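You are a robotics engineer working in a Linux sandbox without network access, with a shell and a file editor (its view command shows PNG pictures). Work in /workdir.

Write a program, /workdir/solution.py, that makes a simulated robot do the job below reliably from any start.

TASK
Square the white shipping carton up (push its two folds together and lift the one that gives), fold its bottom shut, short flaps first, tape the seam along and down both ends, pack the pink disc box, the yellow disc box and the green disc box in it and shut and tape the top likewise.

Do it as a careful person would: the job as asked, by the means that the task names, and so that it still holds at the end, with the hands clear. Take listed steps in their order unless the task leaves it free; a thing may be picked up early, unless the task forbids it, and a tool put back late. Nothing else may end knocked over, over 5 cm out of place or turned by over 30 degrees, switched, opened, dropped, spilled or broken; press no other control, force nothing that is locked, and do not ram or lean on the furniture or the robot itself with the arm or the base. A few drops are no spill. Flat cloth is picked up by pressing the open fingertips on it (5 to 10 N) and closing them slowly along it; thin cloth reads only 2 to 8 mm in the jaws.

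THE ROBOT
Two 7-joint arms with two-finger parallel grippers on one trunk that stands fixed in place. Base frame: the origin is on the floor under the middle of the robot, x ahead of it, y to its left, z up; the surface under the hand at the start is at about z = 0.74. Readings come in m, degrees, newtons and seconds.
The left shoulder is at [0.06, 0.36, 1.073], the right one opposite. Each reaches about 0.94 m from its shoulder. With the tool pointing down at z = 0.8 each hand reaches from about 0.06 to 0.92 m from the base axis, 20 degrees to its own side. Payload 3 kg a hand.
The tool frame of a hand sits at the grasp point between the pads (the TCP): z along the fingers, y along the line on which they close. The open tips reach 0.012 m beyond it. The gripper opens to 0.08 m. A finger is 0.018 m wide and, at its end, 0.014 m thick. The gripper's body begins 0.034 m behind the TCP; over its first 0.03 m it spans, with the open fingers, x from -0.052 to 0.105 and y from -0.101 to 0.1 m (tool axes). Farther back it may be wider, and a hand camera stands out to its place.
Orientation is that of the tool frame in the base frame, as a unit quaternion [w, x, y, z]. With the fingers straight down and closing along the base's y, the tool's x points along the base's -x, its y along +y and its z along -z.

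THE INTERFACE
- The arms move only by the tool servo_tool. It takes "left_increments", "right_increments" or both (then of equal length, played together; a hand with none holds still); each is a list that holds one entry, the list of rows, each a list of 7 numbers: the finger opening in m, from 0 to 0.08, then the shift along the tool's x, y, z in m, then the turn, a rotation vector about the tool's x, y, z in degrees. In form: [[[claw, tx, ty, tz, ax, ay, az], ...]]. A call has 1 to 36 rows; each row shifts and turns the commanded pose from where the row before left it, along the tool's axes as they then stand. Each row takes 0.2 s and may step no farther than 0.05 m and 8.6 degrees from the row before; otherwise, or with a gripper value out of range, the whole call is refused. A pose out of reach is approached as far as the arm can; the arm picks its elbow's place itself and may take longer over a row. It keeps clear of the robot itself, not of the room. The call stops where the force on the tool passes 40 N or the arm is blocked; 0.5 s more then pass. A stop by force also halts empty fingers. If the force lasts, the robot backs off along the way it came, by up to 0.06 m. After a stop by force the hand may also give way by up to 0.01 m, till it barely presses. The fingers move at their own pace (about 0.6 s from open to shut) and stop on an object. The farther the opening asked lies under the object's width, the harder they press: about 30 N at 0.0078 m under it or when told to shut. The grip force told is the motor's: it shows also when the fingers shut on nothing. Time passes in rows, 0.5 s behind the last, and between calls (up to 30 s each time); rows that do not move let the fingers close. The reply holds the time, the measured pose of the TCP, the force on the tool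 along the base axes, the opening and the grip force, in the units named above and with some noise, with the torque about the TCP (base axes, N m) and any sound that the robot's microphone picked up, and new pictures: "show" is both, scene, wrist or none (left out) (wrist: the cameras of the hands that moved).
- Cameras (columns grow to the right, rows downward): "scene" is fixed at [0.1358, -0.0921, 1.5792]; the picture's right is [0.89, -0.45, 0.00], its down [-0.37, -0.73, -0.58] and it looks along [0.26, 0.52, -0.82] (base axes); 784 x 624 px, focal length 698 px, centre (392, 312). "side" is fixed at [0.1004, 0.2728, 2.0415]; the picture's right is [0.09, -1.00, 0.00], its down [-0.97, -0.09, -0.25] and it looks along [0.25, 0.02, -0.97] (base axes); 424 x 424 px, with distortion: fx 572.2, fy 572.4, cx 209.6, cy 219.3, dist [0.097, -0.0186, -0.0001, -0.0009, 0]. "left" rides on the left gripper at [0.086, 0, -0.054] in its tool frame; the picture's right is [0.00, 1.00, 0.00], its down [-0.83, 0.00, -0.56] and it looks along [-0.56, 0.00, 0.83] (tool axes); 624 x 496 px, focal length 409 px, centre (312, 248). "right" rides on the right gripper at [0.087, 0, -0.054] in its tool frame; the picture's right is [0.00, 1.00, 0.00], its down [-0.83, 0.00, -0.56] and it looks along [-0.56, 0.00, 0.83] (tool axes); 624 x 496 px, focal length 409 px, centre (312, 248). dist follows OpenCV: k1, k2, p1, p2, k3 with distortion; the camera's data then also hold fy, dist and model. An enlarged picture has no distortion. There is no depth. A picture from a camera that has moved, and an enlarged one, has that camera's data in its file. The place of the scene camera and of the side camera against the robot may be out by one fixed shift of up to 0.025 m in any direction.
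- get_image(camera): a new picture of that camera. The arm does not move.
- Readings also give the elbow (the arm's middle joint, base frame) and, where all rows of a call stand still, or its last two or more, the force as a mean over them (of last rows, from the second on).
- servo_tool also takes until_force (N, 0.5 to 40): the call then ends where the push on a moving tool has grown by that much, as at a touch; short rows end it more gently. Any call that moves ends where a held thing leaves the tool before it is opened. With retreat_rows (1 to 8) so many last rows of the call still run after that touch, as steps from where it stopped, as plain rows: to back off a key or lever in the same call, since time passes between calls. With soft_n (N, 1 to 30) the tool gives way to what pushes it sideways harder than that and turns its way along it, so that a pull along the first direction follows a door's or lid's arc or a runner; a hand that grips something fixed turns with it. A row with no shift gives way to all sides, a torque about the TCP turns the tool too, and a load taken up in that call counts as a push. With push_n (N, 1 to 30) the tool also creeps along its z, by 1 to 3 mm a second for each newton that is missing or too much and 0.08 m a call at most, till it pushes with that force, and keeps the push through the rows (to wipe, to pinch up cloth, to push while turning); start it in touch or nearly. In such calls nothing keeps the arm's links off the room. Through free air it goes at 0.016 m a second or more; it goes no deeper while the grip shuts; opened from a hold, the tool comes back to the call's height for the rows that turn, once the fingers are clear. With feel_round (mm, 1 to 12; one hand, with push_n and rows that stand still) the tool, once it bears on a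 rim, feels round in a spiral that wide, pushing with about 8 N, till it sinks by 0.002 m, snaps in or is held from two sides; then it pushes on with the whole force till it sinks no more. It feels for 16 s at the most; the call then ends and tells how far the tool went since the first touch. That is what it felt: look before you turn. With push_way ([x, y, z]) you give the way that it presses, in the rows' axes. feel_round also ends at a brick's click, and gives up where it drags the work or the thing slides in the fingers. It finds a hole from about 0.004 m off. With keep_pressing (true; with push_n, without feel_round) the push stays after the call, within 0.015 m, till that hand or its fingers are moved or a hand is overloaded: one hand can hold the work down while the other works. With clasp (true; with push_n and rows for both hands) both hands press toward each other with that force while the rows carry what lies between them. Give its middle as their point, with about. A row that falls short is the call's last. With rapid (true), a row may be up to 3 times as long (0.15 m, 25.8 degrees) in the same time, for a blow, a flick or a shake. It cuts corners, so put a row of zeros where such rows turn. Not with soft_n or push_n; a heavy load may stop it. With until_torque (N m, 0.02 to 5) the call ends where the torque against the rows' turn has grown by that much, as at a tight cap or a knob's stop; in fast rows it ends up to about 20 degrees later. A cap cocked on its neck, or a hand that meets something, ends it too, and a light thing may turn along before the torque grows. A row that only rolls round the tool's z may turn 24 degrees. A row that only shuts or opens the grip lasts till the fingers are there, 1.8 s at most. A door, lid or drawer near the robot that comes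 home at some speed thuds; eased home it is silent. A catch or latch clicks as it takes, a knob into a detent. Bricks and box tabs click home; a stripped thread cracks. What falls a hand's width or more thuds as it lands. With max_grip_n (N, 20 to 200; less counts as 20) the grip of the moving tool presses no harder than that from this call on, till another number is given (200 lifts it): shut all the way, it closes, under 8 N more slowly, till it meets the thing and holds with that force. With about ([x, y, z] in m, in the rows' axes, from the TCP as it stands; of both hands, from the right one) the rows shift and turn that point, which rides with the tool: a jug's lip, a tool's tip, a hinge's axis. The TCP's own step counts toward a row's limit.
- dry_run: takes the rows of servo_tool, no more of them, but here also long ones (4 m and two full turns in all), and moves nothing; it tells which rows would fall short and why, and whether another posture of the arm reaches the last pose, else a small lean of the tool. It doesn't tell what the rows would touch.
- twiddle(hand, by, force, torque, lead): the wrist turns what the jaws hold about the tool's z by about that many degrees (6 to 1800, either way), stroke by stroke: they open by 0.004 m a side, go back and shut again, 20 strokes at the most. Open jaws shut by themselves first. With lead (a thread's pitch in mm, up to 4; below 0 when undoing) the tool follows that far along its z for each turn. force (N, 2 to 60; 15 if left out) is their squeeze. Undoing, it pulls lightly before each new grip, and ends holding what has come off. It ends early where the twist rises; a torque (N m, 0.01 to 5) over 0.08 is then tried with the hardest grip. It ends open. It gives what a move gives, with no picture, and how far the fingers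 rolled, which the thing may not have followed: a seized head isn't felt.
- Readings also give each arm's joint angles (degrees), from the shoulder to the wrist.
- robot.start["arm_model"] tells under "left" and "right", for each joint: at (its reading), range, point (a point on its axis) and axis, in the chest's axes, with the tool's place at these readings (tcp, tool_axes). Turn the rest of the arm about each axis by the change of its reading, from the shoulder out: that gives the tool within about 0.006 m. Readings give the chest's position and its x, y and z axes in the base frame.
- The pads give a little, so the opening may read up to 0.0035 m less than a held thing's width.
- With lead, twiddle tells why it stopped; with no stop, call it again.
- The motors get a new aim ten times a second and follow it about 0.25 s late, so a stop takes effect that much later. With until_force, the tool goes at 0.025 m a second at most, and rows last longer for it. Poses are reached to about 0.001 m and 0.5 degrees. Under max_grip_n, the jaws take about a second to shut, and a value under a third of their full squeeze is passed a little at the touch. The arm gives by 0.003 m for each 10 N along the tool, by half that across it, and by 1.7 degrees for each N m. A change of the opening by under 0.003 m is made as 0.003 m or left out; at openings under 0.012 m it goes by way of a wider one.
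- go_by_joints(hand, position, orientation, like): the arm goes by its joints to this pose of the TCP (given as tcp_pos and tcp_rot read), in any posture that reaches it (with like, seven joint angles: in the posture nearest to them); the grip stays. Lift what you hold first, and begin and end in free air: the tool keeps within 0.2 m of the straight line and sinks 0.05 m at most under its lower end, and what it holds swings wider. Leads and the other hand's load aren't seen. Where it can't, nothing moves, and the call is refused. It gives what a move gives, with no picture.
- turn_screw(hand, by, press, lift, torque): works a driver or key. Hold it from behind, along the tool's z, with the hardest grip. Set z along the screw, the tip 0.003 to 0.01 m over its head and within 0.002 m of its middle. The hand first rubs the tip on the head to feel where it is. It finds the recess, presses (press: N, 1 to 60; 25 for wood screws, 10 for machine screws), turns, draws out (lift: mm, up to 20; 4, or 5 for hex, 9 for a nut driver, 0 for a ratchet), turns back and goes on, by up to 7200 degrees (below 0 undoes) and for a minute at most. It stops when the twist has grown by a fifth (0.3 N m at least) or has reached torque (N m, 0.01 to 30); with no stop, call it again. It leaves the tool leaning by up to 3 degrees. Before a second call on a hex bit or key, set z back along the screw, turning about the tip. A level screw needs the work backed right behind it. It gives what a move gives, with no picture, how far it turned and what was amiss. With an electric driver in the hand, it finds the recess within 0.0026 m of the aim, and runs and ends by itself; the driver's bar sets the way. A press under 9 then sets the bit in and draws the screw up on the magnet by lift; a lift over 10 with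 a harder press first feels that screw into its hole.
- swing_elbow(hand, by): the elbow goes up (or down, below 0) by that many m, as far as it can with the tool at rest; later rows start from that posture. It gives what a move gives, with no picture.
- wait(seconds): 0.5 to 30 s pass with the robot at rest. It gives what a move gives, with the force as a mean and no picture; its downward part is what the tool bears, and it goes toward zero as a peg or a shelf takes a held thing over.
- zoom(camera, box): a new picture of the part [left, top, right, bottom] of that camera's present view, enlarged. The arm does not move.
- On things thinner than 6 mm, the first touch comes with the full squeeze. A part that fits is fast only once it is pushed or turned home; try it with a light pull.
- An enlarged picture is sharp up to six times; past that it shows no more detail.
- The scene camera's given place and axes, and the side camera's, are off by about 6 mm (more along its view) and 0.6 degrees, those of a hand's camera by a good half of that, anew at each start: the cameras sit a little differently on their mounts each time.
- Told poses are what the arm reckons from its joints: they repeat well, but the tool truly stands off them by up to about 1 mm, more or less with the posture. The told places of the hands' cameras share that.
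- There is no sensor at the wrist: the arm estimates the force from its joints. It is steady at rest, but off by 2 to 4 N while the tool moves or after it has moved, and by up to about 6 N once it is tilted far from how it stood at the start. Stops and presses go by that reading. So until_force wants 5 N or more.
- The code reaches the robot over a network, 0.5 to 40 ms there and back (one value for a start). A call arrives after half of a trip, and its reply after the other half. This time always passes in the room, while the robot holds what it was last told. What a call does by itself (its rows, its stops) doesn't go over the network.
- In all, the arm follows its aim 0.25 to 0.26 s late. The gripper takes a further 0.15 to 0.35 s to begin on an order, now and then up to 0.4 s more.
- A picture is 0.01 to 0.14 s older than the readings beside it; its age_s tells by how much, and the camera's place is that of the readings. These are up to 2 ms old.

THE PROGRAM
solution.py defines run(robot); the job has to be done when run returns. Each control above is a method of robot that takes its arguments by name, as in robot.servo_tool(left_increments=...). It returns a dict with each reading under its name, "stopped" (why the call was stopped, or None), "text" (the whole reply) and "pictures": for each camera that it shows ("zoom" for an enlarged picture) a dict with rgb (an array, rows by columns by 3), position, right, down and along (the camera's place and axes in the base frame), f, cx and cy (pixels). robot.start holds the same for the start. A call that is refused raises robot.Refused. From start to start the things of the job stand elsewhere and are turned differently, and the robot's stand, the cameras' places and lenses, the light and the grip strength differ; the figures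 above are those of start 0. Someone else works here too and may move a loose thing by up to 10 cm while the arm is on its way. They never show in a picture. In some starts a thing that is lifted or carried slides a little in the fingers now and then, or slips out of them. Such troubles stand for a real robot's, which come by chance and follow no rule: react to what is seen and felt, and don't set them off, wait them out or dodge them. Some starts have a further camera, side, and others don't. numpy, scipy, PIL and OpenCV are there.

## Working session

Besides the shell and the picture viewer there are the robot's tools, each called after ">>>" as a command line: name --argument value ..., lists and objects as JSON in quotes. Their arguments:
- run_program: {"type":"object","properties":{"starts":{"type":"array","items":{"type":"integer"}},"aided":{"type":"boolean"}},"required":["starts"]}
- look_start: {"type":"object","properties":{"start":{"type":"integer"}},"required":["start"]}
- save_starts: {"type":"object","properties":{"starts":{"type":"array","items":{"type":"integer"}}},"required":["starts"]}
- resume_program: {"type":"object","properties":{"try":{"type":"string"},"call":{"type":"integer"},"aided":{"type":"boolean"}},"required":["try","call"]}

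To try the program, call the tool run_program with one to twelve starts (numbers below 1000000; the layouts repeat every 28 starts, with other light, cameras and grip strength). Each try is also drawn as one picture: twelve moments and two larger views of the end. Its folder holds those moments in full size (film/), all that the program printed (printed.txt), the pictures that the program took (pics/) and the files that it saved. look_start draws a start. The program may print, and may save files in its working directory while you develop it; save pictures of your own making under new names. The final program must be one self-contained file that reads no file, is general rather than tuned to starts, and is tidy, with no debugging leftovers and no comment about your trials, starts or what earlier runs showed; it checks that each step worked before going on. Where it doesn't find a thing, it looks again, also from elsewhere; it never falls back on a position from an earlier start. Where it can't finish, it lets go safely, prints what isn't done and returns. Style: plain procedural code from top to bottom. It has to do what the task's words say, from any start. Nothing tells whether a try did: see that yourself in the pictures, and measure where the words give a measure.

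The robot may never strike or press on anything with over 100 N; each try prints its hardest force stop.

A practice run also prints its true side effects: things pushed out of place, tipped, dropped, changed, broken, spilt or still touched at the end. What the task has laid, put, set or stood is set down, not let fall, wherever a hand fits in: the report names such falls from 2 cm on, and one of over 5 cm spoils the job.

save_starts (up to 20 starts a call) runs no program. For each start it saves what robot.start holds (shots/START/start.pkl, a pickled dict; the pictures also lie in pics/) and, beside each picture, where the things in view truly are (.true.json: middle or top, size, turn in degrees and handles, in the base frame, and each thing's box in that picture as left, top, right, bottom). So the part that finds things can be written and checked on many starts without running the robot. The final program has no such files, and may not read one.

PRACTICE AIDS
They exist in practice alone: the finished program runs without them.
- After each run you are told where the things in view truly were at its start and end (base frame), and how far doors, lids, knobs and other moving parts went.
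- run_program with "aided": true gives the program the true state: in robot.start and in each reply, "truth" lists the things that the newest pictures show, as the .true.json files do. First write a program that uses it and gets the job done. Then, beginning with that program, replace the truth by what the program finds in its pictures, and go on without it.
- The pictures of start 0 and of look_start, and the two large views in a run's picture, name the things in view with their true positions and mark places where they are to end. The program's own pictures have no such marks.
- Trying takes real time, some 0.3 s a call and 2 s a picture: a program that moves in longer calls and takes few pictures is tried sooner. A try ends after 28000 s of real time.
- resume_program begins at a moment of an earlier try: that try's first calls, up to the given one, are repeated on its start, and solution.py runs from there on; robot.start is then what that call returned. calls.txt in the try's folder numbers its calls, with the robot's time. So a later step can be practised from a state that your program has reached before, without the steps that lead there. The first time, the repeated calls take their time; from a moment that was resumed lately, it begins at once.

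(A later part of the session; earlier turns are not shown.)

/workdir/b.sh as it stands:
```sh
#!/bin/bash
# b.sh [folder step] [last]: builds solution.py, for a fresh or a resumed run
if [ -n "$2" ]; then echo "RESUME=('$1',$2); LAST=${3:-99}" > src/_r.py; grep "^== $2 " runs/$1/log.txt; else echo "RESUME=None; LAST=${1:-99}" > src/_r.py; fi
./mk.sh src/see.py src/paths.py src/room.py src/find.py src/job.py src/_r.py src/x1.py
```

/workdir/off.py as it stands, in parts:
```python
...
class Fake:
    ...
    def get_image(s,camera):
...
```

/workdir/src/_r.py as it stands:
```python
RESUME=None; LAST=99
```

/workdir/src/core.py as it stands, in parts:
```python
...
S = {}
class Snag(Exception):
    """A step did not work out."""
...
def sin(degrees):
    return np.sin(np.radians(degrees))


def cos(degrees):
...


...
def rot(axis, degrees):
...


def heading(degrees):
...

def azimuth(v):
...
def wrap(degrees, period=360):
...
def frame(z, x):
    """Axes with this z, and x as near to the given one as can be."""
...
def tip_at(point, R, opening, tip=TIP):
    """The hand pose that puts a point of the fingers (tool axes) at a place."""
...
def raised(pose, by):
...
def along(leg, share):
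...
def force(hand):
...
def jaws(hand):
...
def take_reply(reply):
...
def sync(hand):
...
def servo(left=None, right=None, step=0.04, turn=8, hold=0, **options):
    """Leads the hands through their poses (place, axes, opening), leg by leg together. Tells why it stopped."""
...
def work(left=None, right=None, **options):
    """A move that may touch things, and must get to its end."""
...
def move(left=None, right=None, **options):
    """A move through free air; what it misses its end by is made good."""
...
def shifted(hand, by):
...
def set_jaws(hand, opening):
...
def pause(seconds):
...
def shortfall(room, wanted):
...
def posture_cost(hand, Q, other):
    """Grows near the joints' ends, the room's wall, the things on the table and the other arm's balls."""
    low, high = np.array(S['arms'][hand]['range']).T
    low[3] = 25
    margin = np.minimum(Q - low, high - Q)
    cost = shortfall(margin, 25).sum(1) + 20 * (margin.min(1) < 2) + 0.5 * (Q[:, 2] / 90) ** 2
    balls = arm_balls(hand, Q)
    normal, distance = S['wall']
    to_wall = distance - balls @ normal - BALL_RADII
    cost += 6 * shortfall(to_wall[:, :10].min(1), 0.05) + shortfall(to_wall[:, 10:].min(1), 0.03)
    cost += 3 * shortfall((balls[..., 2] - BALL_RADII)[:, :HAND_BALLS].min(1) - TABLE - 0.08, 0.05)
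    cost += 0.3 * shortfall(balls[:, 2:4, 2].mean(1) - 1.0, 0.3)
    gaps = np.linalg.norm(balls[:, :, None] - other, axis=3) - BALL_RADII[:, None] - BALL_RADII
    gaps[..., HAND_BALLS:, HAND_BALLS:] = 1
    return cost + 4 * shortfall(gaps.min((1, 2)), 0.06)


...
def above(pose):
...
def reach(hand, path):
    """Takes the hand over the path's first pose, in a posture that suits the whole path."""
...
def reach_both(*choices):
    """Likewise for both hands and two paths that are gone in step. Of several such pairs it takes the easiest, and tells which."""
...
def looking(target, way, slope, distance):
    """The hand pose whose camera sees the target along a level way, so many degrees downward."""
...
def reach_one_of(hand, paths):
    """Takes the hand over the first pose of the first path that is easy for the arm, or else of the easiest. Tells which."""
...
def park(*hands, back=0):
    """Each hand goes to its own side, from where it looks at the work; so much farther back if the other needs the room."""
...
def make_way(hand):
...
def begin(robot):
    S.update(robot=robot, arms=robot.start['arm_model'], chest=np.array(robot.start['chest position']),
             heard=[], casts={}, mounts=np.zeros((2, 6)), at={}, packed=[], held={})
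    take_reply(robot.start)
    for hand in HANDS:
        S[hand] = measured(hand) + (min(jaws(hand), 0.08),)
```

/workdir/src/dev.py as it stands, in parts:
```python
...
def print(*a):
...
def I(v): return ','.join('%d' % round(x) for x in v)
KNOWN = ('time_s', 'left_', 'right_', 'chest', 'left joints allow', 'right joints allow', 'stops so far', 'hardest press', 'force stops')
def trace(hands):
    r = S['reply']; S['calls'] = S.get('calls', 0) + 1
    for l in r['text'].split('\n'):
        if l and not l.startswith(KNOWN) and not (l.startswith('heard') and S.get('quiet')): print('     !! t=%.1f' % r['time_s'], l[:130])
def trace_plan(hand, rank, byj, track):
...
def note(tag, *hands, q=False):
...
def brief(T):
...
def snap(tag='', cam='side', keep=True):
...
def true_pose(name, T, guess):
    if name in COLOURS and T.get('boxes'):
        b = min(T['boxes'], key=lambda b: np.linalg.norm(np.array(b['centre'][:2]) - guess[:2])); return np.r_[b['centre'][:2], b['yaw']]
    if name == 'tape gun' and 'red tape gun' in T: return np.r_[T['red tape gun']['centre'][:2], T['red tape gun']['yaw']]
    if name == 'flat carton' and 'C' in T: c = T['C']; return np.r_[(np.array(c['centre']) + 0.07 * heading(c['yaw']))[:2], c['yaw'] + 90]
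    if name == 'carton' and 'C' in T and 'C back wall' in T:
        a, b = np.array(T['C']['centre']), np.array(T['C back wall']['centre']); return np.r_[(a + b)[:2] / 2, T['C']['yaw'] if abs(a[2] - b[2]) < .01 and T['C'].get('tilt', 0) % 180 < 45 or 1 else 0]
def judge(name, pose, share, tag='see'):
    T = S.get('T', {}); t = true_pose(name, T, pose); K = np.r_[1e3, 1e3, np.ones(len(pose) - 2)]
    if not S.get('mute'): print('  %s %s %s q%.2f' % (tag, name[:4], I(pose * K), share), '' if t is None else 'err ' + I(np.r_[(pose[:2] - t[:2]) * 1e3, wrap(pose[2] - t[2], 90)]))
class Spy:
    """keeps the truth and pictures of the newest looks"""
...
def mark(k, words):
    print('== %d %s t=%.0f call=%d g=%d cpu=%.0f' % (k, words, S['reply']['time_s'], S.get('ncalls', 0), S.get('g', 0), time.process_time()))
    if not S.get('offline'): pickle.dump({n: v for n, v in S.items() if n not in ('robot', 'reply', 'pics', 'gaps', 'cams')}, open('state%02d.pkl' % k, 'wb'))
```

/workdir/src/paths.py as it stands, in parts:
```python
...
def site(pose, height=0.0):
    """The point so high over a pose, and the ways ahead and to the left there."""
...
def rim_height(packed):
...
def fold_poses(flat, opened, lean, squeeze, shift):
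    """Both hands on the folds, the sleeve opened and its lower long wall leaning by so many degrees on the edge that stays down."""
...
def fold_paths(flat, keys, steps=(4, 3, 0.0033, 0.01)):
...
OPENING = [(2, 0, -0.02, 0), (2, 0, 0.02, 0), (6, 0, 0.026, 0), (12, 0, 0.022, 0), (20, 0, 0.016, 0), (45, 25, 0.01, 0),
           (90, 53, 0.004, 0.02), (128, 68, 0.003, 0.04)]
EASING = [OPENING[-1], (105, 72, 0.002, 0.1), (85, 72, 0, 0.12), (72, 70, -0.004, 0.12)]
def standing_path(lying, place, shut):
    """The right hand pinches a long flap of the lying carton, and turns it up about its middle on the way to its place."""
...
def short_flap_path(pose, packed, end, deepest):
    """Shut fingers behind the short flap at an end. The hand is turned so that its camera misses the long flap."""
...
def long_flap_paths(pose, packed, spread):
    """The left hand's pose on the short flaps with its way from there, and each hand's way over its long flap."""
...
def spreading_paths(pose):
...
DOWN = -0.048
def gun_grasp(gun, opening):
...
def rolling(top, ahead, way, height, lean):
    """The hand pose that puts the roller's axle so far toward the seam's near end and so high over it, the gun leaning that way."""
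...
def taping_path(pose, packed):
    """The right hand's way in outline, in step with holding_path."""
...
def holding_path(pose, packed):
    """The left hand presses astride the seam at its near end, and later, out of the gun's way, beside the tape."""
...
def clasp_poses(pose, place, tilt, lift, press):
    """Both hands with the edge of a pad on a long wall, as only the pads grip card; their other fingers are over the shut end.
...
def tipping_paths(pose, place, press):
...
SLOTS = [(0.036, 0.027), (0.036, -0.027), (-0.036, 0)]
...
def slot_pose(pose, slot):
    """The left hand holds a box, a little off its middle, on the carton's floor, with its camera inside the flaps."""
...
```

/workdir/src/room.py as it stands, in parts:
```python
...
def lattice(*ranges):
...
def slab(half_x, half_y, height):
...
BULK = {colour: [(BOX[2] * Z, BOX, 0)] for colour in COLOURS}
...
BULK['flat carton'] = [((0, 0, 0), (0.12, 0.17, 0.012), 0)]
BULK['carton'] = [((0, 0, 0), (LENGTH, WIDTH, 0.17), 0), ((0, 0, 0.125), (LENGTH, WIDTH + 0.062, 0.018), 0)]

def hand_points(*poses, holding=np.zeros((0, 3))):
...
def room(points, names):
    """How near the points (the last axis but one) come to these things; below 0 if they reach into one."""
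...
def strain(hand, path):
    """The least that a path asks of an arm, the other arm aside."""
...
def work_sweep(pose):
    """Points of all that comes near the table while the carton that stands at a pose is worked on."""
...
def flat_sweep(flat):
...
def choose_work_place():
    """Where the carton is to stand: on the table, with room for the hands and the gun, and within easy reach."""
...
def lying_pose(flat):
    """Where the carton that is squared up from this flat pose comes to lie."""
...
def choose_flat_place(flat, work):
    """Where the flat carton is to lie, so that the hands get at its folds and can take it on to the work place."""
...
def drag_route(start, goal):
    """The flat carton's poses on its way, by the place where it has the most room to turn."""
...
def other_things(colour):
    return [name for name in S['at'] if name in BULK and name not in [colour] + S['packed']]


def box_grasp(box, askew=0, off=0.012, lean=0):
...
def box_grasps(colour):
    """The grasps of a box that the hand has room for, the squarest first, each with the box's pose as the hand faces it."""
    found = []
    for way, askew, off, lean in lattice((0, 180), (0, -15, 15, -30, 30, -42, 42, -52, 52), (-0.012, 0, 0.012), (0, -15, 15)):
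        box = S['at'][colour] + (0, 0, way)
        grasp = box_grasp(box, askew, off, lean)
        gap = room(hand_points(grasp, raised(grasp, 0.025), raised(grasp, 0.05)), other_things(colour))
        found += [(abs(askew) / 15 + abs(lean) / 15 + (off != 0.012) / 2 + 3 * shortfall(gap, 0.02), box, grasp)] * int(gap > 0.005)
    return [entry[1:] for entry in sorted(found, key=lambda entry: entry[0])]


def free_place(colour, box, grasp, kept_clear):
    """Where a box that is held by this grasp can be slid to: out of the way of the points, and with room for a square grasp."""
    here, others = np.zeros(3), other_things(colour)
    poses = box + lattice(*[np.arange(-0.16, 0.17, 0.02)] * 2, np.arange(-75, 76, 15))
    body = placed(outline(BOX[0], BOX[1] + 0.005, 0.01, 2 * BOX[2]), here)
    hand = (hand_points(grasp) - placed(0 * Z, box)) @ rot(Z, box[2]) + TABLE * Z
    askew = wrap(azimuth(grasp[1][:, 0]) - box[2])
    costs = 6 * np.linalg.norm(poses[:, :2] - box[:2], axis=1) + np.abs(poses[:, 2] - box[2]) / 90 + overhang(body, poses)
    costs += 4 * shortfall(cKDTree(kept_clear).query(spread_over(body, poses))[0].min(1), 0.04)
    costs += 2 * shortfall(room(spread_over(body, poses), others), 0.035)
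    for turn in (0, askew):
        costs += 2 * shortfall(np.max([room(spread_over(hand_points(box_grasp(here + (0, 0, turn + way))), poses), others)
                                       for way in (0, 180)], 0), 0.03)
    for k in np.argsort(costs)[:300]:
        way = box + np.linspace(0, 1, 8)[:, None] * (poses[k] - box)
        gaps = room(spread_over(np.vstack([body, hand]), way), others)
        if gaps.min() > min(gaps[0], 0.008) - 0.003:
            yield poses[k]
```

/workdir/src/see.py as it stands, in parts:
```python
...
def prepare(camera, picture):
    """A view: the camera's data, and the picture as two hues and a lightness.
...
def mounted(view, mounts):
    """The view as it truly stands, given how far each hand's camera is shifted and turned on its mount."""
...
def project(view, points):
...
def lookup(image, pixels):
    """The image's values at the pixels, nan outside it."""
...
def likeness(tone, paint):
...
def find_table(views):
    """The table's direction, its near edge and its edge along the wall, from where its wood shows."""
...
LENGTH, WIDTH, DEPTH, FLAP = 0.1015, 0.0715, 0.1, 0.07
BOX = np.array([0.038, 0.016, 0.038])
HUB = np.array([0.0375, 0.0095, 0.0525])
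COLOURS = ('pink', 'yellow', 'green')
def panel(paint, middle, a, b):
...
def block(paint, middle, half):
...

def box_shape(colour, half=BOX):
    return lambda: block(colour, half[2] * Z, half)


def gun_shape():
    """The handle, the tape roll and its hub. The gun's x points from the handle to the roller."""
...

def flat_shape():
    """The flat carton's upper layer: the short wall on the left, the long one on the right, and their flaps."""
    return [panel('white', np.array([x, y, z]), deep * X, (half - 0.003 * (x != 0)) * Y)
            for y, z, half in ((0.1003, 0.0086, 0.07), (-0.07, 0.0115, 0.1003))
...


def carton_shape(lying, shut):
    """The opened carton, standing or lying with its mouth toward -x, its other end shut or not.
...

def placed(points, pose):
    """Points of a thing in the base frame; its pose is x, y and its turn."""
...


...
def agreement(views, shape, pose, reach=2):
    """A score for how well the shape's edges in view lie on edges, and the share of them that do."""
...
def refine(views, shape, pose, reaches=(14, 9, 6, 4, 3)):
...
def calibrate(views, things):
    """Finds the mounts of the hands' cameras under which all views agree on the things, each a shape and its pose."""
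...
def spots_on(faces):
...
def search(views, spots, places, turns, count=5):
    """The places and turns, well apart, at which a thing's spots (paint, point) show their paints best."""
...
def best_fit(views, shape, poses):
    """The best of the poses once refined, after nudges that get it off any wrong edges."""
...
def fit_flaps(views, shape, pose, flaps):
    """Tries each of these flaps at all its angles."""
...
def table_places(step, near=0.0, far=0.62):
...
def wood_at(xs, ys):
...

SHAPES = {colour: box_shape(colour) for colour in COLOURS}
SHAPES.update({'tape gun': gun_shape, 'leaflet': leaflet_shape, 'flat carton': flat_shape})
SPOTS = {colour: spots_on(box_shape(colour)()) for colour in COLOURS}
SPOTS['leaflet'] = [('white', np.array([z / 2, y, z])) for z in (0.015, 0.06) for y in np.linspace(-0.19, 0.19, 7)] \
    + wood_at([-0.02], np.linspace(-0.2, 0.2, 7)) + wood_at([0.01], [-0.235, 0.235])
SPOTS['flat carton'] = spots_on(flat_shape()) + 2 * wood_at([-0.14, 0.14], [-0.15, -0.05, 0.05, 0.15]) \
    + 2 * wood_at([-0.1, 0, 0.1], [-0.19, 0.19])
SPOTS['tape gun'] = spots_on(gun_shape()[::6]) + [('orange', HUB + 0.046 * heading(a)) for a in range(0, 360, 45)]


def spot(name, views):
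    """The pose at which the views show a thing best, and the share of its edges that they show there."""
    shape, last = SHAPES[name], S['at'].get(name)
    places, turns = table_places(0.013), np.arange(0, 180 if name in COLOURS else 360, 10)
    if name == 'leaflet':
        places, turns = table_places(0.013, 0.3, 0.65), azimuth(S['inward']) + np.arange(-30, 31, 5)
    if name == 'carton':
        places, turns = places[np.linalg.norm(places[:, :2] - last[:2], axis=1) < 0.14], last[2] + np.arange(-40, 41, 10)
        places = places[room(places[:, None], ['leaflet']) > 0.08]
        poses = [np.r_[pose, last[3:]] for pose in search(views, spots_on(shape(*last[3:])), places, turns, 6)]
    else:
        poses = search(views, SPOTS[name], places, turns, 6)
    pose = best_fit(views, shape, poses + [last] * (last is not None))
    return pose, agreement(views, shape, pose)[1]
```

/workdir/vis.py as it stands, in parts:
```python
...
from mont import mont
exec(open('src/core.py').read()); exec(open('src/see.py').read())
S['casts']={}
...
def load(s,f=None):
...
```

```bash
cd /workdir; python3 - <<'E'
s=open('src/core.py').read()
s=s.replace("+ shortfall(to_wall[:, 10:].min(1), 0.03)\n","+ shortfall(to_wall[:, 10:].min(1), 0.03) + 20 * (to_wall.min(1) < 0.002)\n")
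open('src/core.py','w').write(s)

s=open('src/see.py').read()
s=s.replace('''def flat_shape():''','''def table_shape():
    """The table's top, from its near corner at the wall."""
    return [panel('wood', np.array([0.75, -0.75, 0]), 0.75 * X, 0.75 * Y)]


def flat_shape():''')
s=s.replace('''def placed(points, pose):''','''def taped_shape(height):
    return lambda: block('white', height / 2 * Z, (LENGTH + 0.001, WIDTH + 0.001, height / 2))


def placed(points, pose):''')
s=s.replace("return lambda: block(colour, half[2] * Z, half)","return lambda: block(colour, BOX[2] * Z, BOX)").replace("def box_shape(colour, half=BOX)","def box_shape(colour)")
a=s.index("SHAPES = {colour")
s=s[:a]+'''SHAPES = {colour: box_shape(colour) for colour in COLOURS}
SHAPES.update({'tape gun': gun_shape, 'leaflet': leaflet_shape, 'flat carton': flat_shape,
               'lying sleeve': carton_shape(True, False), 'standing sleeve': carton_shape(False, False),
               'taped sleeve': taped_shape(DEPTH + FLAP + 0.001), 'lying carton': carton_shape(True, True),
               'standing carton': carton_shape(False, True), 'taped carton': taped_shape(DEPTH + 0.002)})
THINGS = COLOURS + ('tape gun', 'leaflet', 'flat carton')
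SPOTS = {colour: spots_on(box_shape(colour)()) for colour in COLOURS}
SPOTS['leaflet'] = [('white', np.array([z / 2, y, z])) for z in (0.015, 0.06) for y in np.linspace(-0.19, 0.19, 7)] \\
    + wood_at([-0.02], np.linspace(-0.2, 0.2, 7)) + wood_at([0.01], [-0.235, 0.235])
SPOTS['flat carton'] = spots_on(flat_shape()) + 2 * wood_at([-0.14, 0.14], [-0.15, -0.05, 0.05, 0.15]) \\
    + 2 * wood_at([-0.1, 0, 0.1], [-0.19, 0.19])
SPOTS['tape gun'] = spots_on(gun_shape()[::6]) + [('orange', HUB + 0.046 * heading(a)) for a in range(0, 360, 45)]


def spot(name, guess, views):
    """The pose at which the views show a thing best, its score and the share of its edges that they show there.
    The opened carton, being as white as the leaflet, is only looked for near the guess."""
    shape, places, turns = SHAPES[name], table_places(0.013), np.arange(0, 180 if name in COLOURS else 360, 10)
    if name == 'leaflet':
        places, turns = table_places(0.013, 0.3, 0.65), azimuth(S['inward']) + np.arange(-30, 31, 5)
    if name in THINGS:
        poses = search(views, SPOTS[name], places, turns, 6)
    else:
        places = places[(np.linalg.norm(places[:, :2] - guess[:2], axis=1) < 0.14) & (room(places[:, None], ['leaflet']) > 0.07)]
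        poses = search(views, spots_on(shape(*guess[3:])), places, guess[2] + np.arange(-40, 41, 10), 6)
        poses = [np.r_[pose, guess[3:]] for pose in poses]
    pose = best_fit(views, shape, poses + [guess] * (guess is not None))
    return (pose,) + agreement(views, shape, pose)
'''
open('src/see.py','w').write(s)

s=open('src/room.py').read()
s=s.replace("BULK['carton'] =","BULK['standing carton'] =")
s=s.replace("""    return [name for name in S['at'] if name in BULK and name not in [colour] + S['packed']]""","""    return [name for name in S['at'] if name in BULK and name != colour]""")
s=s.replace("""int(gap > 0.005)""","""int(gap > 0.008)""")
open('src/room.py','w').write(s)
E
cat > src/find.py <<'E'


# ---------------------------------------------------------------- finding things

CLEAR = 0.42


def look(*hands):
    return [prepare(hand, S['robot'].get_image(camera=hand)['pictures'][hand]) for hand in hands or HANDS]


def look_at(target, way, slope=62, distance=0.42):
    """The views of a target, about along a way, from the hand on its side: none if that hand cannot get there."""
    hand = HANDS[int((target - placed(0 * Z, S['work'])) @ heading(S['work'][2] + 90) < -0.05)]
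    try:
        make_way(hand)
        reach_one_of(hand, [[looking(target, rot(Z, turn) @ way, slope, distance)] for turn in (0, -25, 25, -50, 50)])
    except Snag:
        return []
    return look(hand)


def lookouts(guess, close=False):
    """Views from where the hands are, then from over the place where a thing should be, and from over each part of the table."""
    if not close:
        yield look()
    targets = [placed(np.array([0.25, -aside, 0]), S['at']['wall']) for aside in (0.45, 0.15, 0.75)]
    for target in targets if guess is None else [placed(0.05 * Z, guess)] + targets:
        views = look_at(target, S['inward'])
        if views:
            yield views


def find(*guesses, sights=None):
    """Each guess is a name and a pose or None. Notes the pose of the one that is seen best, and gives its name and the views."""
    for views in sights or lookouts(guesses[0][1]):
        name, pose, _, share = max(((name,) + spot(name, guess, views) for name, guess in guesses), key=lambda fit: fit[2])
        judge(name, pose, share)
        if share > CLEAR:
            S['at'][name] = pose
            return name, views
    raise Snag('the %s is not found' % guesses[0][0])


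def find_again(name, close=False):
    find((name, S['at'][name]), sights=lookouts(S['at'][name], close))
    return S['at'][name]


def note_table(pose):
    S['at']['wall'] = pose
    S.update(inward=heading(pose[2]), corner=placed(0 * Z, pose))
    S['wall'] = heading(pose[2] + 90), S['corner'] @ heading(pose[2] + 90) + 0.012


def survey():
    """Finds the table and all that stands on it, and how the hands' cameras sit on their mounts."""
    first = [prepare(camera, S['robot'].start['pictures'][camera]) for camera in HANDS + ('scene',)]
    yaw, near, left = find_table(first)
    note_table(np.r_[(near * heading(yaw) + left * heading(yaw + 90))[:2], yaw])
    S['work'] = np.r_[placed(np.array([0.2, -0.43, 0]), S['at']['wall'])[:2], yaw]
    park(*HANDS)
    views = look()
    seen = [(table_shape, refine(views + first[:2], table_shape, S['at']['wall'], (22, 14, 9, 6)))]
    seen += [(SHAPES[name], pose) for name in THINGS for pose, _, share in [spot(name, None, views)] if share > 0.3]
    note_table(calibrate(views + first[:2], seen)[0])
    print('   table', I(S['at']['wall'] * (1e3, 1e3, 1)))
    for name in THINGS:
        find((name, None), sights=itertools.chain([[mounted(view, S['mounts']) for view in views]], lookouts(None, True)))
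    S['form'] = 'flat carton'


def carton():
    return S['at'][S['form']]


def see_carton(form, guess, *flaps):
    """Parks the hands, and tells whether the carton has taken this form, near the guess. Notes it, and the angles of these flaps."""
    park(*HANDS)
    before, (S['form'], views) = S['form'], find((form, guess), (S['form'], carton()))
    if S['form'] != before:
        del S['at'][before]
    if flaps:
        S['at'][S['form']] = fit_flaps(views, SHAPES[S['form']], carton(), flaps)
        print('     flaps', I(carton()[3:]))
    print('     truth', brief(S['T']))
    S['views'] = views
    return S['form'] == form


def same_place(pose, other, shift=0.008, turn=4):
    return np.linalg.norm(pose[:2] - other[:2]) < shift and abs(wrap(pose[2] - other[2], 180)) < turn


def seen_again(name, *hands):
    """A thing's pose as these hands see it now, if it is near where it was."""
    shape, views = SHAPES[name], look(*hands)
    pose = refine(views, shape, S['at'][name])
    share = agreement(views, shape, pose, 3)[1]
    judge(name, pose, share, 'again')
    return pose if share > 0.4 and same_place(pose, S['at'][name], 0.012, 12) else None


def approach(name, go, *hands):
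    """go(pose) takes the hands over a thing. It is called anew if the thing has been moved meanwhile. Gives what go gives."""
    for _ in range(4):
        planned = S['at'][name]
        outcome, pose = go(planned), seen_again(name, *hands)
        if pose is not None and same_place(pose, planned):
            return outcome
        park(*hands)
        if same_place(find_again(name, name in COLOURS), planned):
            return go(S['at'][name])
    raise Snag('the %s does not stay in its place' % name)
E
python3 - <<'E'
s=open('/workdir/src/dev.py').read()
s=s.replace("if name == 'carton' and 'C' in T","if name.split()[-1] in ('carton', 'sleeve') and 'C' in T").replace("name[:4], I(pose * K)","''.join(w[:4] for w in name.split()), I(pose * K)")
s=s.replace("if l and not l.startswith(KNOWN) and not (l.startswith('heard') and S.get('quiet'))","if l and not l.startswith(KNOWN) and not (l.startswith('heard') and 'rip' in l) and 'as much as was asked' not in l")
s=s.replace("('robot', 'reply', 'pics', 'gaps', 'cams')","('robot', 'reply', 'pics', 'gaps', 'cams', 'views')")
open('/workdir/src/dev.py','w').write(s)
E
cat > src/job.py <<'E'


# ---------------------------------------------------------------- taking hold and letting go

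def grip(hand, least, most, what):
    if not least < set_jaws(hand, 0.0) < most:
        raise Snag('the %s does not sit in the hand' % what)


def withdraw(hand, opening, by=0.05):
    set_jaws(hand, opening)
    S['held'].pop(hand, None)
    work(**{hand: shifted(hand, -by * S[hand][1][:, 2])}, step=0.01)


def put_back(hand):
    """Sets what the hand holds down where it was taken."""
    home = S['held'][hand]
    if np.linalg.norm((S[hand][0] - home[0])[:2]) > 0.01:
        move(**{hand: raised(home, 0.25)}, step=0.02, turn=4)
    servo(**{hand: raised(home, 0.03)}, step=0.012)
    servo(**{hand: raised(home, -0.004)}, step=0.003, until_force=6)
    note('down', hand)
    withdraw(hand, 0.07)


def let_go():
    """Sets down what the hands hold, and takes them up."""
    for hand in HANDS:
        sync(hand)
        if jaws(hand) < 0.015:
            S['held'].pop(hand, None)
        if hand not in S['held'] and S[hand][2] == 0:
            if jaws(hand) > 0.0012:
                servo(**{hand: shifted(hand, -0.04 * Z)}, step=0.004, until_force=6)
            servo(**{hand: S[hand][:2] + (min(jaws(hand) + 0.015, 0.08),)}, hold=3)
        servo(**{hand: shifted(hand, 0.015 * (Z - S[hand][1][:, 2]))}, step=0.005)
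    for hand in HANDS:
        servo(**{hand: above(S[hand])}, step=0.015)
    for hand in list(S['held']):
        put_back(hand)


# ---------------------------------------------------------------- making room

def carried_along(pose, start, end):
    """Where a hand's pose goes if it rides on a thing that goes from start to end."""
    turn = rot(Z, end[2] - start[2])
    return placed(0 * Z, end) + turn @ (pose[0] - placed(0 * Z, start)), turn @ pose[1], pose[2]


def lower_onto(name, hand, grasp, height):
    """Takes the open hand down round a thing, by where it sees the thing from this height."""
    move(**{hand: raised(grasp, height)}, step=0.025)
    seen = seen_again(name, hand)
    if seen is None:
        raise Snag('the %s is not where it was' % name)
    grasp, S['at'][name] = carried_along(grasp, S['at'][name], seen), seen
    move(**{hand: raised(grasp, height - 0.025)}, step=0.015)
    work(**{hand: grasp}, step=0.006, until_force=8)


def shift_box(colour, kept_clear):
    """Slides a box to a place where it is in nobody's way and can be taken squarely."""
    def go(_):
        options = [(box, grasp, goal) for box, grasp in box_grasps(colour)[:6]
                   for goal in itertools.islice(free_places(colour, box, grasp, kept_clear), 0, 12, 6)]
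        return options[reach_one_of('left', [[grasp, carried_along(grasp, box, goal)] for box, grasp, goal in options])]

    box, grasp, goal = approach(colour, go, 'left')
    print('   shift', colour, I(box * (1e3, 1e3, 1)), I(goal * (1e3, 1e3, 1)), 'askew %d' % wrap(azimuth(grasp[1][:, 0]) - box[2]))
    lower_onto(colour, 'left', grasp, 0.05)
    grip('left', 0.027, 0.07, colour + ' box')
    note('grip', 'left')
    there = carried_along(grasp, box, goal)[:2] + (0.0,)
    work(left=[raised(S['left'], 0.003), raised(there, 0.003), there], step=0.006, turn=4)
    withdraw('left', grasp[2])
    S['at'][colour] = goal
    find_again(colour, True)


def drag_flat_carton(goal):
    """Open fingertips press on the carton's middle and take it along."""
    def go(flat):
        route = drag_route(flat, goal)
        options = [(hand, [tip_at(placed(0.012 * Z, at), frame(-Z, heading(at[2] - goal[2] + S['work'][2] + turn)), 0.08) for at in route])
                   for hand in HANDS for turn in (180, 135, 225)]
        hand, path = min(options, key=lambda option: strain(*option))
        print('   route', hand, *[I(at * (1e3, 1e3, 1)) for at in route])
        make_way(hand)
        reach(hand, path)
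        return hand, path

    hand, path = approach('flat carton', go, *HANDS)
    move(**{hand: raised(path[0], 0.012)}, step=0.02)
    free = force(hand)[2]
    for depth in np.arange(0.003, 0.014, 0.002):
        work(**{hand: raised(path[0], -depth)}, step=0.005, hold=2)
        if force(hand)[2] - free > 8:
            break
    work(**{hand: [raised(pose, -depth) for pose in path]}, step=0.007, turn=3, hold=2)
    work(**{hand: shifted(hand, 0.03 * Z)}, step=0.01)
    see_carton('flat carton', goal)


def lay_out():
    """Chooses where to work, clears that place of boxes and brings the flat carton there."""
    S['work'] = choose_work_place()
    print('   work', I(S['work'] * (1e3, 1e3, 1)), S['dbg'])
    goal = choose_flat_place(carton(), S['work'])
    print('   flat', I(goal * (1e3, 1e3, 1)), S['dbg'])
    needed = np.vstack([work_sweep(S['work']), flat_sweep(goal)])
    for colour in COLOURS:
        if room(needed, [colour]) < 0.014:
            find_again(colour, True)
            shift_box(colour, needed)
    for _ in range(4):
        if same_place(carton(), goal, 0.012, 5):
            return
        drag_flat_carton(goal)
    raise Snag('the flat carton does not come to its place')


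# ---------------------------------------------------------------- squaring the carton up and turning it over

def opened(pose, skew=0, short=0, long=0):
    return np.r_[pose[:3], skew, short, short, long, long]


def square_up():
    """Pushes the folds together and lifts them, well past square, as the card springs back. Leaves it on a short wall."""
    def go(flat):
        wide = [raised(pose, 0.012) for pose in fold_poses(flat, 2, 0, -0.024, 0)]
        reach_both([[first] + path[::5] for first, path in zip(wide, fold_paths(flat, OPENING))])
        return flat, wide

    flat, wide = approach('flat carton', go, *HANDS)
    opening, aside = fold_paths(flat, OPENING), heading(flat[2] + 90)
    move(*wide, step=0.02)
    work(opening[0][0], opening[1][0], step=0.004)
    work(*opening, hold=2)
    pause(30)
    pause(15)
    work(*fold_paths(flat, EASING))
    work(shifted('left', 0.03 * (Z + aside)), shifted('right', 0.03 * Z - 0.02 * aside), step=0.006)


def is_squared():
    return see_carton('lying sleeve', lying_pose(carton()))


def stand_up(shut):
    """Pinches a long flap of the lying carton, and stands the carton at the work place with that end on top."""
    def go(lying):
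        path = standing_path(lying, S['work'], shut)
        make_way('right')
        reach('right', path)
        return path

    before, pinch, *swing = approach(S['form'], go, *HANDS)
    move(right=before)
    work(right=pinch, step=0.01)
    grip('right', 0.0012, 0.006, 'flap')
    work(right=swing, step=0.008, turn=4, hold=2)
    set_jaws('right', 0.04)
    work(right=shifted('right', 0.05 * Z), step=0.01)


def stands(shut):
    return see_carton(standing_form(shut), opened(S['work'], 0 if shut else 5))


def standing_form(shut):
    return 'standing carton' if shut else 'standing sleeve'


def tip_over():
    """Takes the carton between both hands and lays it on its far end, with its mouth toward the robot."""
    pose = carton()
    reach_both([[first] + path[::3] for first, path in zip(clasp_poses(pose, pose, 0, 0, -0.025), tipping_paths(pose, S['work'], 0))])
    work(*clasp_poses(pose, pose, 0, 0, -0.025), step=0.01, until_force=10)
    work(*clasp_poses(pose, pose, 0, 0, -0.008), step=0.008, hold=3)
    free = force('left') - force('right')
    for press in np.arange(0.002, 0.013, 0.0015):
        work(*clasp_poses(pose, pose, 0, 0, press), step=0.004, hold=3)
        if (force('left') - force('right') - free) @ heading(pose[2] + 90) > 22:
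            break
    else:
        raise Snag('the carton is not between the hands')
    work(*tipping_paths(pose, S['work'], press), step=0.006, turn=3, hold=2)
    work(*clasp_poses(pose, S['work'], 90, 0, -0.025), step=0.006)


def lies():
    return see_carton('lying carton', opened(S['work']))


# ---------------------------------------------------------------- folding the flaps

SHORT_FLAPS, LONG_FLAPS = [4, 5], [6, 7]


def fold_short_flaps(packed):
    """Folds both at once, so that the carton stays where it is, and holds them past level till the creases have set."""
    def go(pose):
        far, near = (short_flap_path(pose, packed, end, 100 if packed else 105) for end in (1, -1))
        return (near, far) if reach_both((far[::5], near[::5]), (near[::5], far[::5])) else (far, near)

    left, right = approach(S['form'], go, *HANDS)
    move(left[0], right[0], step=0.02)
    work(left, right)
    note('shorts', 'left', 'right')
    pause(20)
    work(left[:8:-1], right[:8:-1])


def short_flaps_folded(packed):
    see_carton(S['form'], np.r_[carton()[:4], 62, 62, carton()[LONG_FLAPS]], *SHORT_FLAPS)
    return carton()[SHORT_FLAPS].min() > 35


def fold_long_flaps(packed):
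    """The left hand keeps the short flaps down till the right long flap lies on them, and then folds the left one."""
    def go(pose):
        keeping, lefts, rights = long_flap_paths(pose, packed, packed)
        reach_both((keeping[:1] + keeping + [lefts[0], lefts[-1]], rights[:1] + rights[-1:] * 5))
        return keeping, lefts, rights, heading(pose[2] + 90)

    keeping, lefts, rights, aside = approach(S['form'], go, *HANDS)
    move(raised(keeping[0], 0.056), rights[0], step=0.02)
    work(left=keeping[0], step=0.006, hold=2)
    work(right=rights, step=0.005)
    work(left=keeping[1:] + lefts[:1], step=0.02)
    work(left=lefts, step=0.005)
    work(raised(lefts[-1], -0.0035), raised(rights[-1], -0.0035), hold=2)
    note('longs', 'left', 'right')
    pause(20)
    work(lefts[:-7:-1], rights[:-7:-1], step=0.01)
    work(shifted('left', 0.02 * (Z + aside)), shifted('right', 0.02 * (Z - aside)), step=0.01)


def long_flaps_folded(packed):
    see_carton(S['form'], opened(carton(), 0, 80, 50), *LONG_FLAPS)
    return carton()[LONG_FLAPS].min() > 30


def spread_long_flaps():
    """Bends both long flaps outward, so that the hand can go down to the rim between them."""
    def go(pose):
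        paths = spreading_paths(pose)
        reach_both([path[::5] for path in paths])
        return paths

    paths = approach(S['form'], go, *HANDS)
    move(*(raised(path[0], 0.03) for path in paths), step=0.02)
    work(*paths, step=0.006, hold=10)
    work(*([path[4], path[3], raised(path[3], 0.06)] for path in paths), step=0.01)


def long_flaps_spread():
    see_carton(S['form'], opened(carton(), 0, 0, -58), *LONG_FLAPS)
    return carton()[LONG_FLAPS].max() < -40


# ---------------------------------------------------------------- taping

def roll(top, ahead, *keys):
    """Takes the roller through these places (way, height, lean). Gives what was heard."""
    S['heard'] = []
    work(right=[rolling(top, ahead, *key) for key in keys], step=0.004, turn=3, hold=3)
    S['log'] += ' %s:%s%s' % (I(np.array(keys[-1][:2]) * 1e3), I([force('right') @ ahead, force('right')[2]]), ''.join(w[0] for w in S['heard']))
    if not 0.018 < jaws('right') < 0.026:
        raise Snag('the tape gun does not sit in the hand')
    return S['heard']


def bear_on_wall(top, ahead, way, height, lean):
    """Brings the roller in toward an end wall till it presses the tape on. Gives how far along the seam it then is."""
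    inward = -np.sign(way)
    roll(top, ahead, (way, height, lean))
    free, loose = force('right'), jaws('right')
    for _ in range(16):
        way += 0.0015 * inward
        heard = roll(top, ahead, (way, height, lean))
        if (force('right') - free) @ ahead * inward > 5.5 or jaws('right') > loose + 0.0003:
            return way
        if inward > 0 and 'rip' in heard:
            return way + 0.001
    raise Snag('the roller does not meet the wall')


def run_tape(top, ahead, holding):
    """Up the far end, along the seam and down the near end, where tipping the gun back cuts the tape."""
    S['log'] = '   '
    move(right=[rolling(top, ahead, -0.13, 0.03, -8), rolling(top, ahead, -0.126, DOWN, -8)], step=0.01)
    free = force('right')[2]
    way = bear_on_wall(top, ahead, -0.121, DOWN, -8)
    if 'rip' not in roll(top, ahead, (way, -0.003, -8)):
        raise Snag('the tape does not stick')
    roll(top, ahead, *[(way + 0.01 * (1 - cos(b)), 0.0125 * sin(b) - 0.003, -8) for b in (30, 60, 90)])
    height = 0.0095
    for way in (-0.085, -0.06, -0.03, 0, 0.03, 0.06, 0.096):
        if 'snap' in roll(top, ahead, (way, height, np.interp(way, (-0.1, 0, 0.096), (-8, -18, 36)))):
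            raise Snag('the tape is cut too soon')
        height += np.clip(0.0002 * (force('right')[2] - free - 8), -0.001, 0.002)
        if way == 0:
            work(left=holding[1:5], step=0.02)
            work(left=holding[5], step=0.004, hold=2)
    roll(top, ahead, (0.104, height - 0.001, 40), (0.113, 0.006, 45), (0.12, 0.003, 50))
    way = bear_on_wall(top, ahead, 0.12, -0.008, 56)
    roll(top, ahead, (way, -0.012, 56), (way, DOWN, 56))
    for lean in range(48, 19, -4):
        if 'snap' in roll(top, ahead, (way + 0.001, DOWN, lean)):
            break
    else:
        raise Snag('the tape is not cut')
    print(S.pop('log'))
    work(right=[rolling(top, ahead, 0.135, DOWN + 0.008, lean), rolling(top, ahead, 0.145, 0.06, lean)], step=0.012)


def tape_seam(packed):
    def go(pose):
        top, ahead, left = site(pose, rim_height(packed) + 0.0015)
        grasp, holding = gun_grasp(S['at']['tape gun'], 0.07), holding_path(pose, packed)
        beside = rolling(top - 0.15 * left, ahead, -0.13, 0.03, -8)
        reach_both((holding[:1] * 5 + holding + holding[-1:] * 4, [grasp, raised(grasp, 0.27), beside] + taping_path(pose, packed)))
        return top, ahead, left, grasp, holding, beside

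    find_again('tape gun')
    top, ahead, left, grasp, holding, beside = approach(S['form'], go, 'left')
    move(left=raised(holding[0], 0.06))
    work(left=holding[0], step=0.005, hold=2)
    lower_onto('tape gun', 'right', grasp, 0.07)
    grip('right', 0.019, 0.025, 'tape gun')
    S['held']['right'] = S['right']
    look('right')
    work(right=raised(S['right'], 0.02), step=0.005)
    work(right=raised(S['right'], 0.25), step=0.012)
    move(right=beside, step=0.02, turn=4)
    look('right')
    run_tape(top, ahead, holding)
    work(left=raised(holding[-1], 0.06), step=0.01)
    work(right=rolling(top - 0.2 * left, ahead, 0.1, 0.06, 30), step=0.02, turn=4)
    put_back('right')


def shows_tape(views, points):
    tones = [lookup(view['tone'], project(view, points)) for view in views]
    print('     tape', [round(float(np.mean(tone[:, :2].sum(1) > 0.5)), 2) for tone in tones])
    return any(np.mean(tone[:, :2].sum(1) > 0.5) > 0.85 for tone in tones)


def is_taped(packed):
    """The flaps lie flat, and there is tape along the seam and down both ends."""
    if not see_carton('taped carton' if packed else 'taped sleeve', carton()[:3]):
        return False
    pose, views, top = carton(), S['views'], rim_height(packed) + 0.001
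    taped = shows_tape(views, placed(lattice(np.linspace(-0.095, 0.095, 20), (-0.008, 0.008), [top]), pose))
    for end in (-1, 1):
        points = placed(lattice([end * (LENGTH + 0.001)], (-0.008, 0, 0.008), top - np.linspace(0.008, 0.028, 5)), pose)
        taped = taped and (end < 0 and shows_tape(views, points)
                           or shows_tape(look_at(points.mean(0), -end * heading(pose[2]), 62, 0.36), points))
    return taped


# ---------------------------------------------------------------- packing

def square_grasps(colour):
    return [grasp for way in (0, 180) for grasp in [box_grasp(S['at'][colour] + (0, 0, way))]
            if room(hand_points(grasp, raised(grasp, 0.025), raised(grasp, 0.05)), other_things(colour)) > 0.012]


def pack(colour):
    """Takes a box by its faces, a little off its middle, and stands it in the carton."""
    def go(_):
        grasps, put = square_grasps(colour), slot_pose(carton(), SLOTS[colour])
        return grasps[reach_one_of('left', [[grasp, raised(grasp, 0.2), raised(put, 0.2), put] for grasp in grasps])], put

    find_again(colour, True)
    for _ in range(3):
        if not square_grasps(colour):
            shift_box(colour, placed(slab(0.15, 0.15, 0.04), carton()))
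    grasp, put = approach(colour, go, 'left')
    lower_onto(colour, 'left', grasp, 0.05)
    grip('left', 0.028, 0.035, colour + ' box')
    S['held']['left'] = S['left']
    work(left=raised(S['left'], 0.2), step=0.015)
    move(left=[raised(put, 0.2), raised(put, 0.17)], step=0.02, turn=6)
    if seen_again(S['form'], 'right') is None:
        put = slot_pose(find_again(S['form']), SLOTS[colour])
        move(left=raised(put, 0.17), step=0.02, turn=6)
    servo(left=put, step=0.006, until_force=8)
    note('in', 'left')
    if S['left'][0][2] > put[0][2] + 0.025:
        raise Snag('the %s box does not go in' % colour)
    withdraw('left', 0.037, 0.11)


def is_packed(colour):
    see_carton(S['form'], carton())
    points = placed(slab(LENGTH - 0.02, WIDTH - 0.015, 0.08), carton())
    tones = [lookup(view['tone'], project(view, points)) for view in S['views']]
    print('     inside', [round(float(np.mean(likeness(tone, colour) > 0.4)), 2) for tone in tones])
    if any(np.mean(likeness(tone, colour) > 0.4) > 0.03 for tone in tones):
        del S['at'][colour]
    return colour not in S['at']


# ---------------------------------------------------------------- the job

STEPS = [('look the table over', survey, None), ('bring the flat carton within reach', lay_out, None),
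         ('square the carton up', square_up, is_squared), ('stand it bottom up', stand_up, stands, False),
         ('fold the short bottom flaps', fold_short_flaps, short_flaps_folded, False),
         ('fold the long bottom flaps', fold_long_flaps, long_flaps_folded, False),
         ('tape the bottom', tape_seam, is_taped, False),
         ('lay the carton down', tip_over, lies), ('stand it upright', stand_up, stands, True),
         ('spread the long top flaps', spread_long_flaps, long_flaps_spread),
         *[('pack the %s box' % colour, pack, is_packed, colour) for colour in COLOURS],
         ('fold the short top flaps', fold_short_flaps, short_flaps_folded, True),
         ('fold the long top flaps', fold_long_flaps, long_flaps_folded, True),
         ('tape the top', tape_seam, is_taped, True)]


def carry_out(words, action, check, *arguments):
    """Does a step, and again if it has not worked. Tells whether it is done."""
    for _ in range(3):
        try:
            try:
                action(*arguments)
            except Snag as snag:
                print('SNAG Trouble while trying to %s: %s.' % (words, snag))
                trouble()
                let_go()
                if check is None:
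                    continue
            if check is None or check(*arguments):
                return True
            print('SNAG not done', words)
        except Snag as snag:
            print('SNAG Cannot go on: %s.' % snag)
            return False
    return False
E
sed -i 's/def free_place(/def free_places(/' src/room.py
sed -i "s/^SLOTS = .*/SLOTS = {'pink': (0.036, 0.027), 'yellow': (0.036, -0.027), 'green': (-0.036, 0)}/" src/paths.py
sed -i "s/, packed=\[\]//" src/core.py
cat >> src/dev.py <<'E'
def trouble():
    if 'log' in S: print(S.pop('log'))
    snap('snag', 'scene'); note('snag', 'left', 'right', q=True)
E
cat > src/x1.py <<'E'


def run(robot):
    first = 0
    if RESUME:
        folder, first = RESUME
        S.update(pickle.load(open('/workdir/runs/%s/state%02d.pkl' % (folder, first), 'rb'))); S['robot'] = Spy(robot); take_reply(robot.start)
    else: begin(Spy(robot))
    for k, step in enumerate(STEPS):
        if k < first: continue
        if k > LAST: return
        mark(k, step[0])
        if not carry_out(*step):
            print('FAILED', step[0]); return
    park(*HANDS); print('DONE t=%.0f' % S['reply']['time_s'])
E
cat > rep.sh <<'E'
#!/bin/bash
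# rep.sh [run number]: the troubles in each try of the newest (or that) run
N=${1:-$(ls runs | tail -1 | cut -c1-3)}
for d in $(ls -dv runs/${N}_*); do echo "## $d: $(grep -E '^(DONE|FAILED)' $d/log.txt) $(grep '^==' $d/log.txt | tail -1 | cut -c1-60)"; grep -E "SNAG|!!|shift|<snag>" $d/log.txt | cut -c1-${2:-170} | head -${3:-8}; done; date
E
chmod +x rep.sh; ./b.sh; python3 -m pyflakes solution.py 2>/dev/null | head
```

```text
(no output)
```

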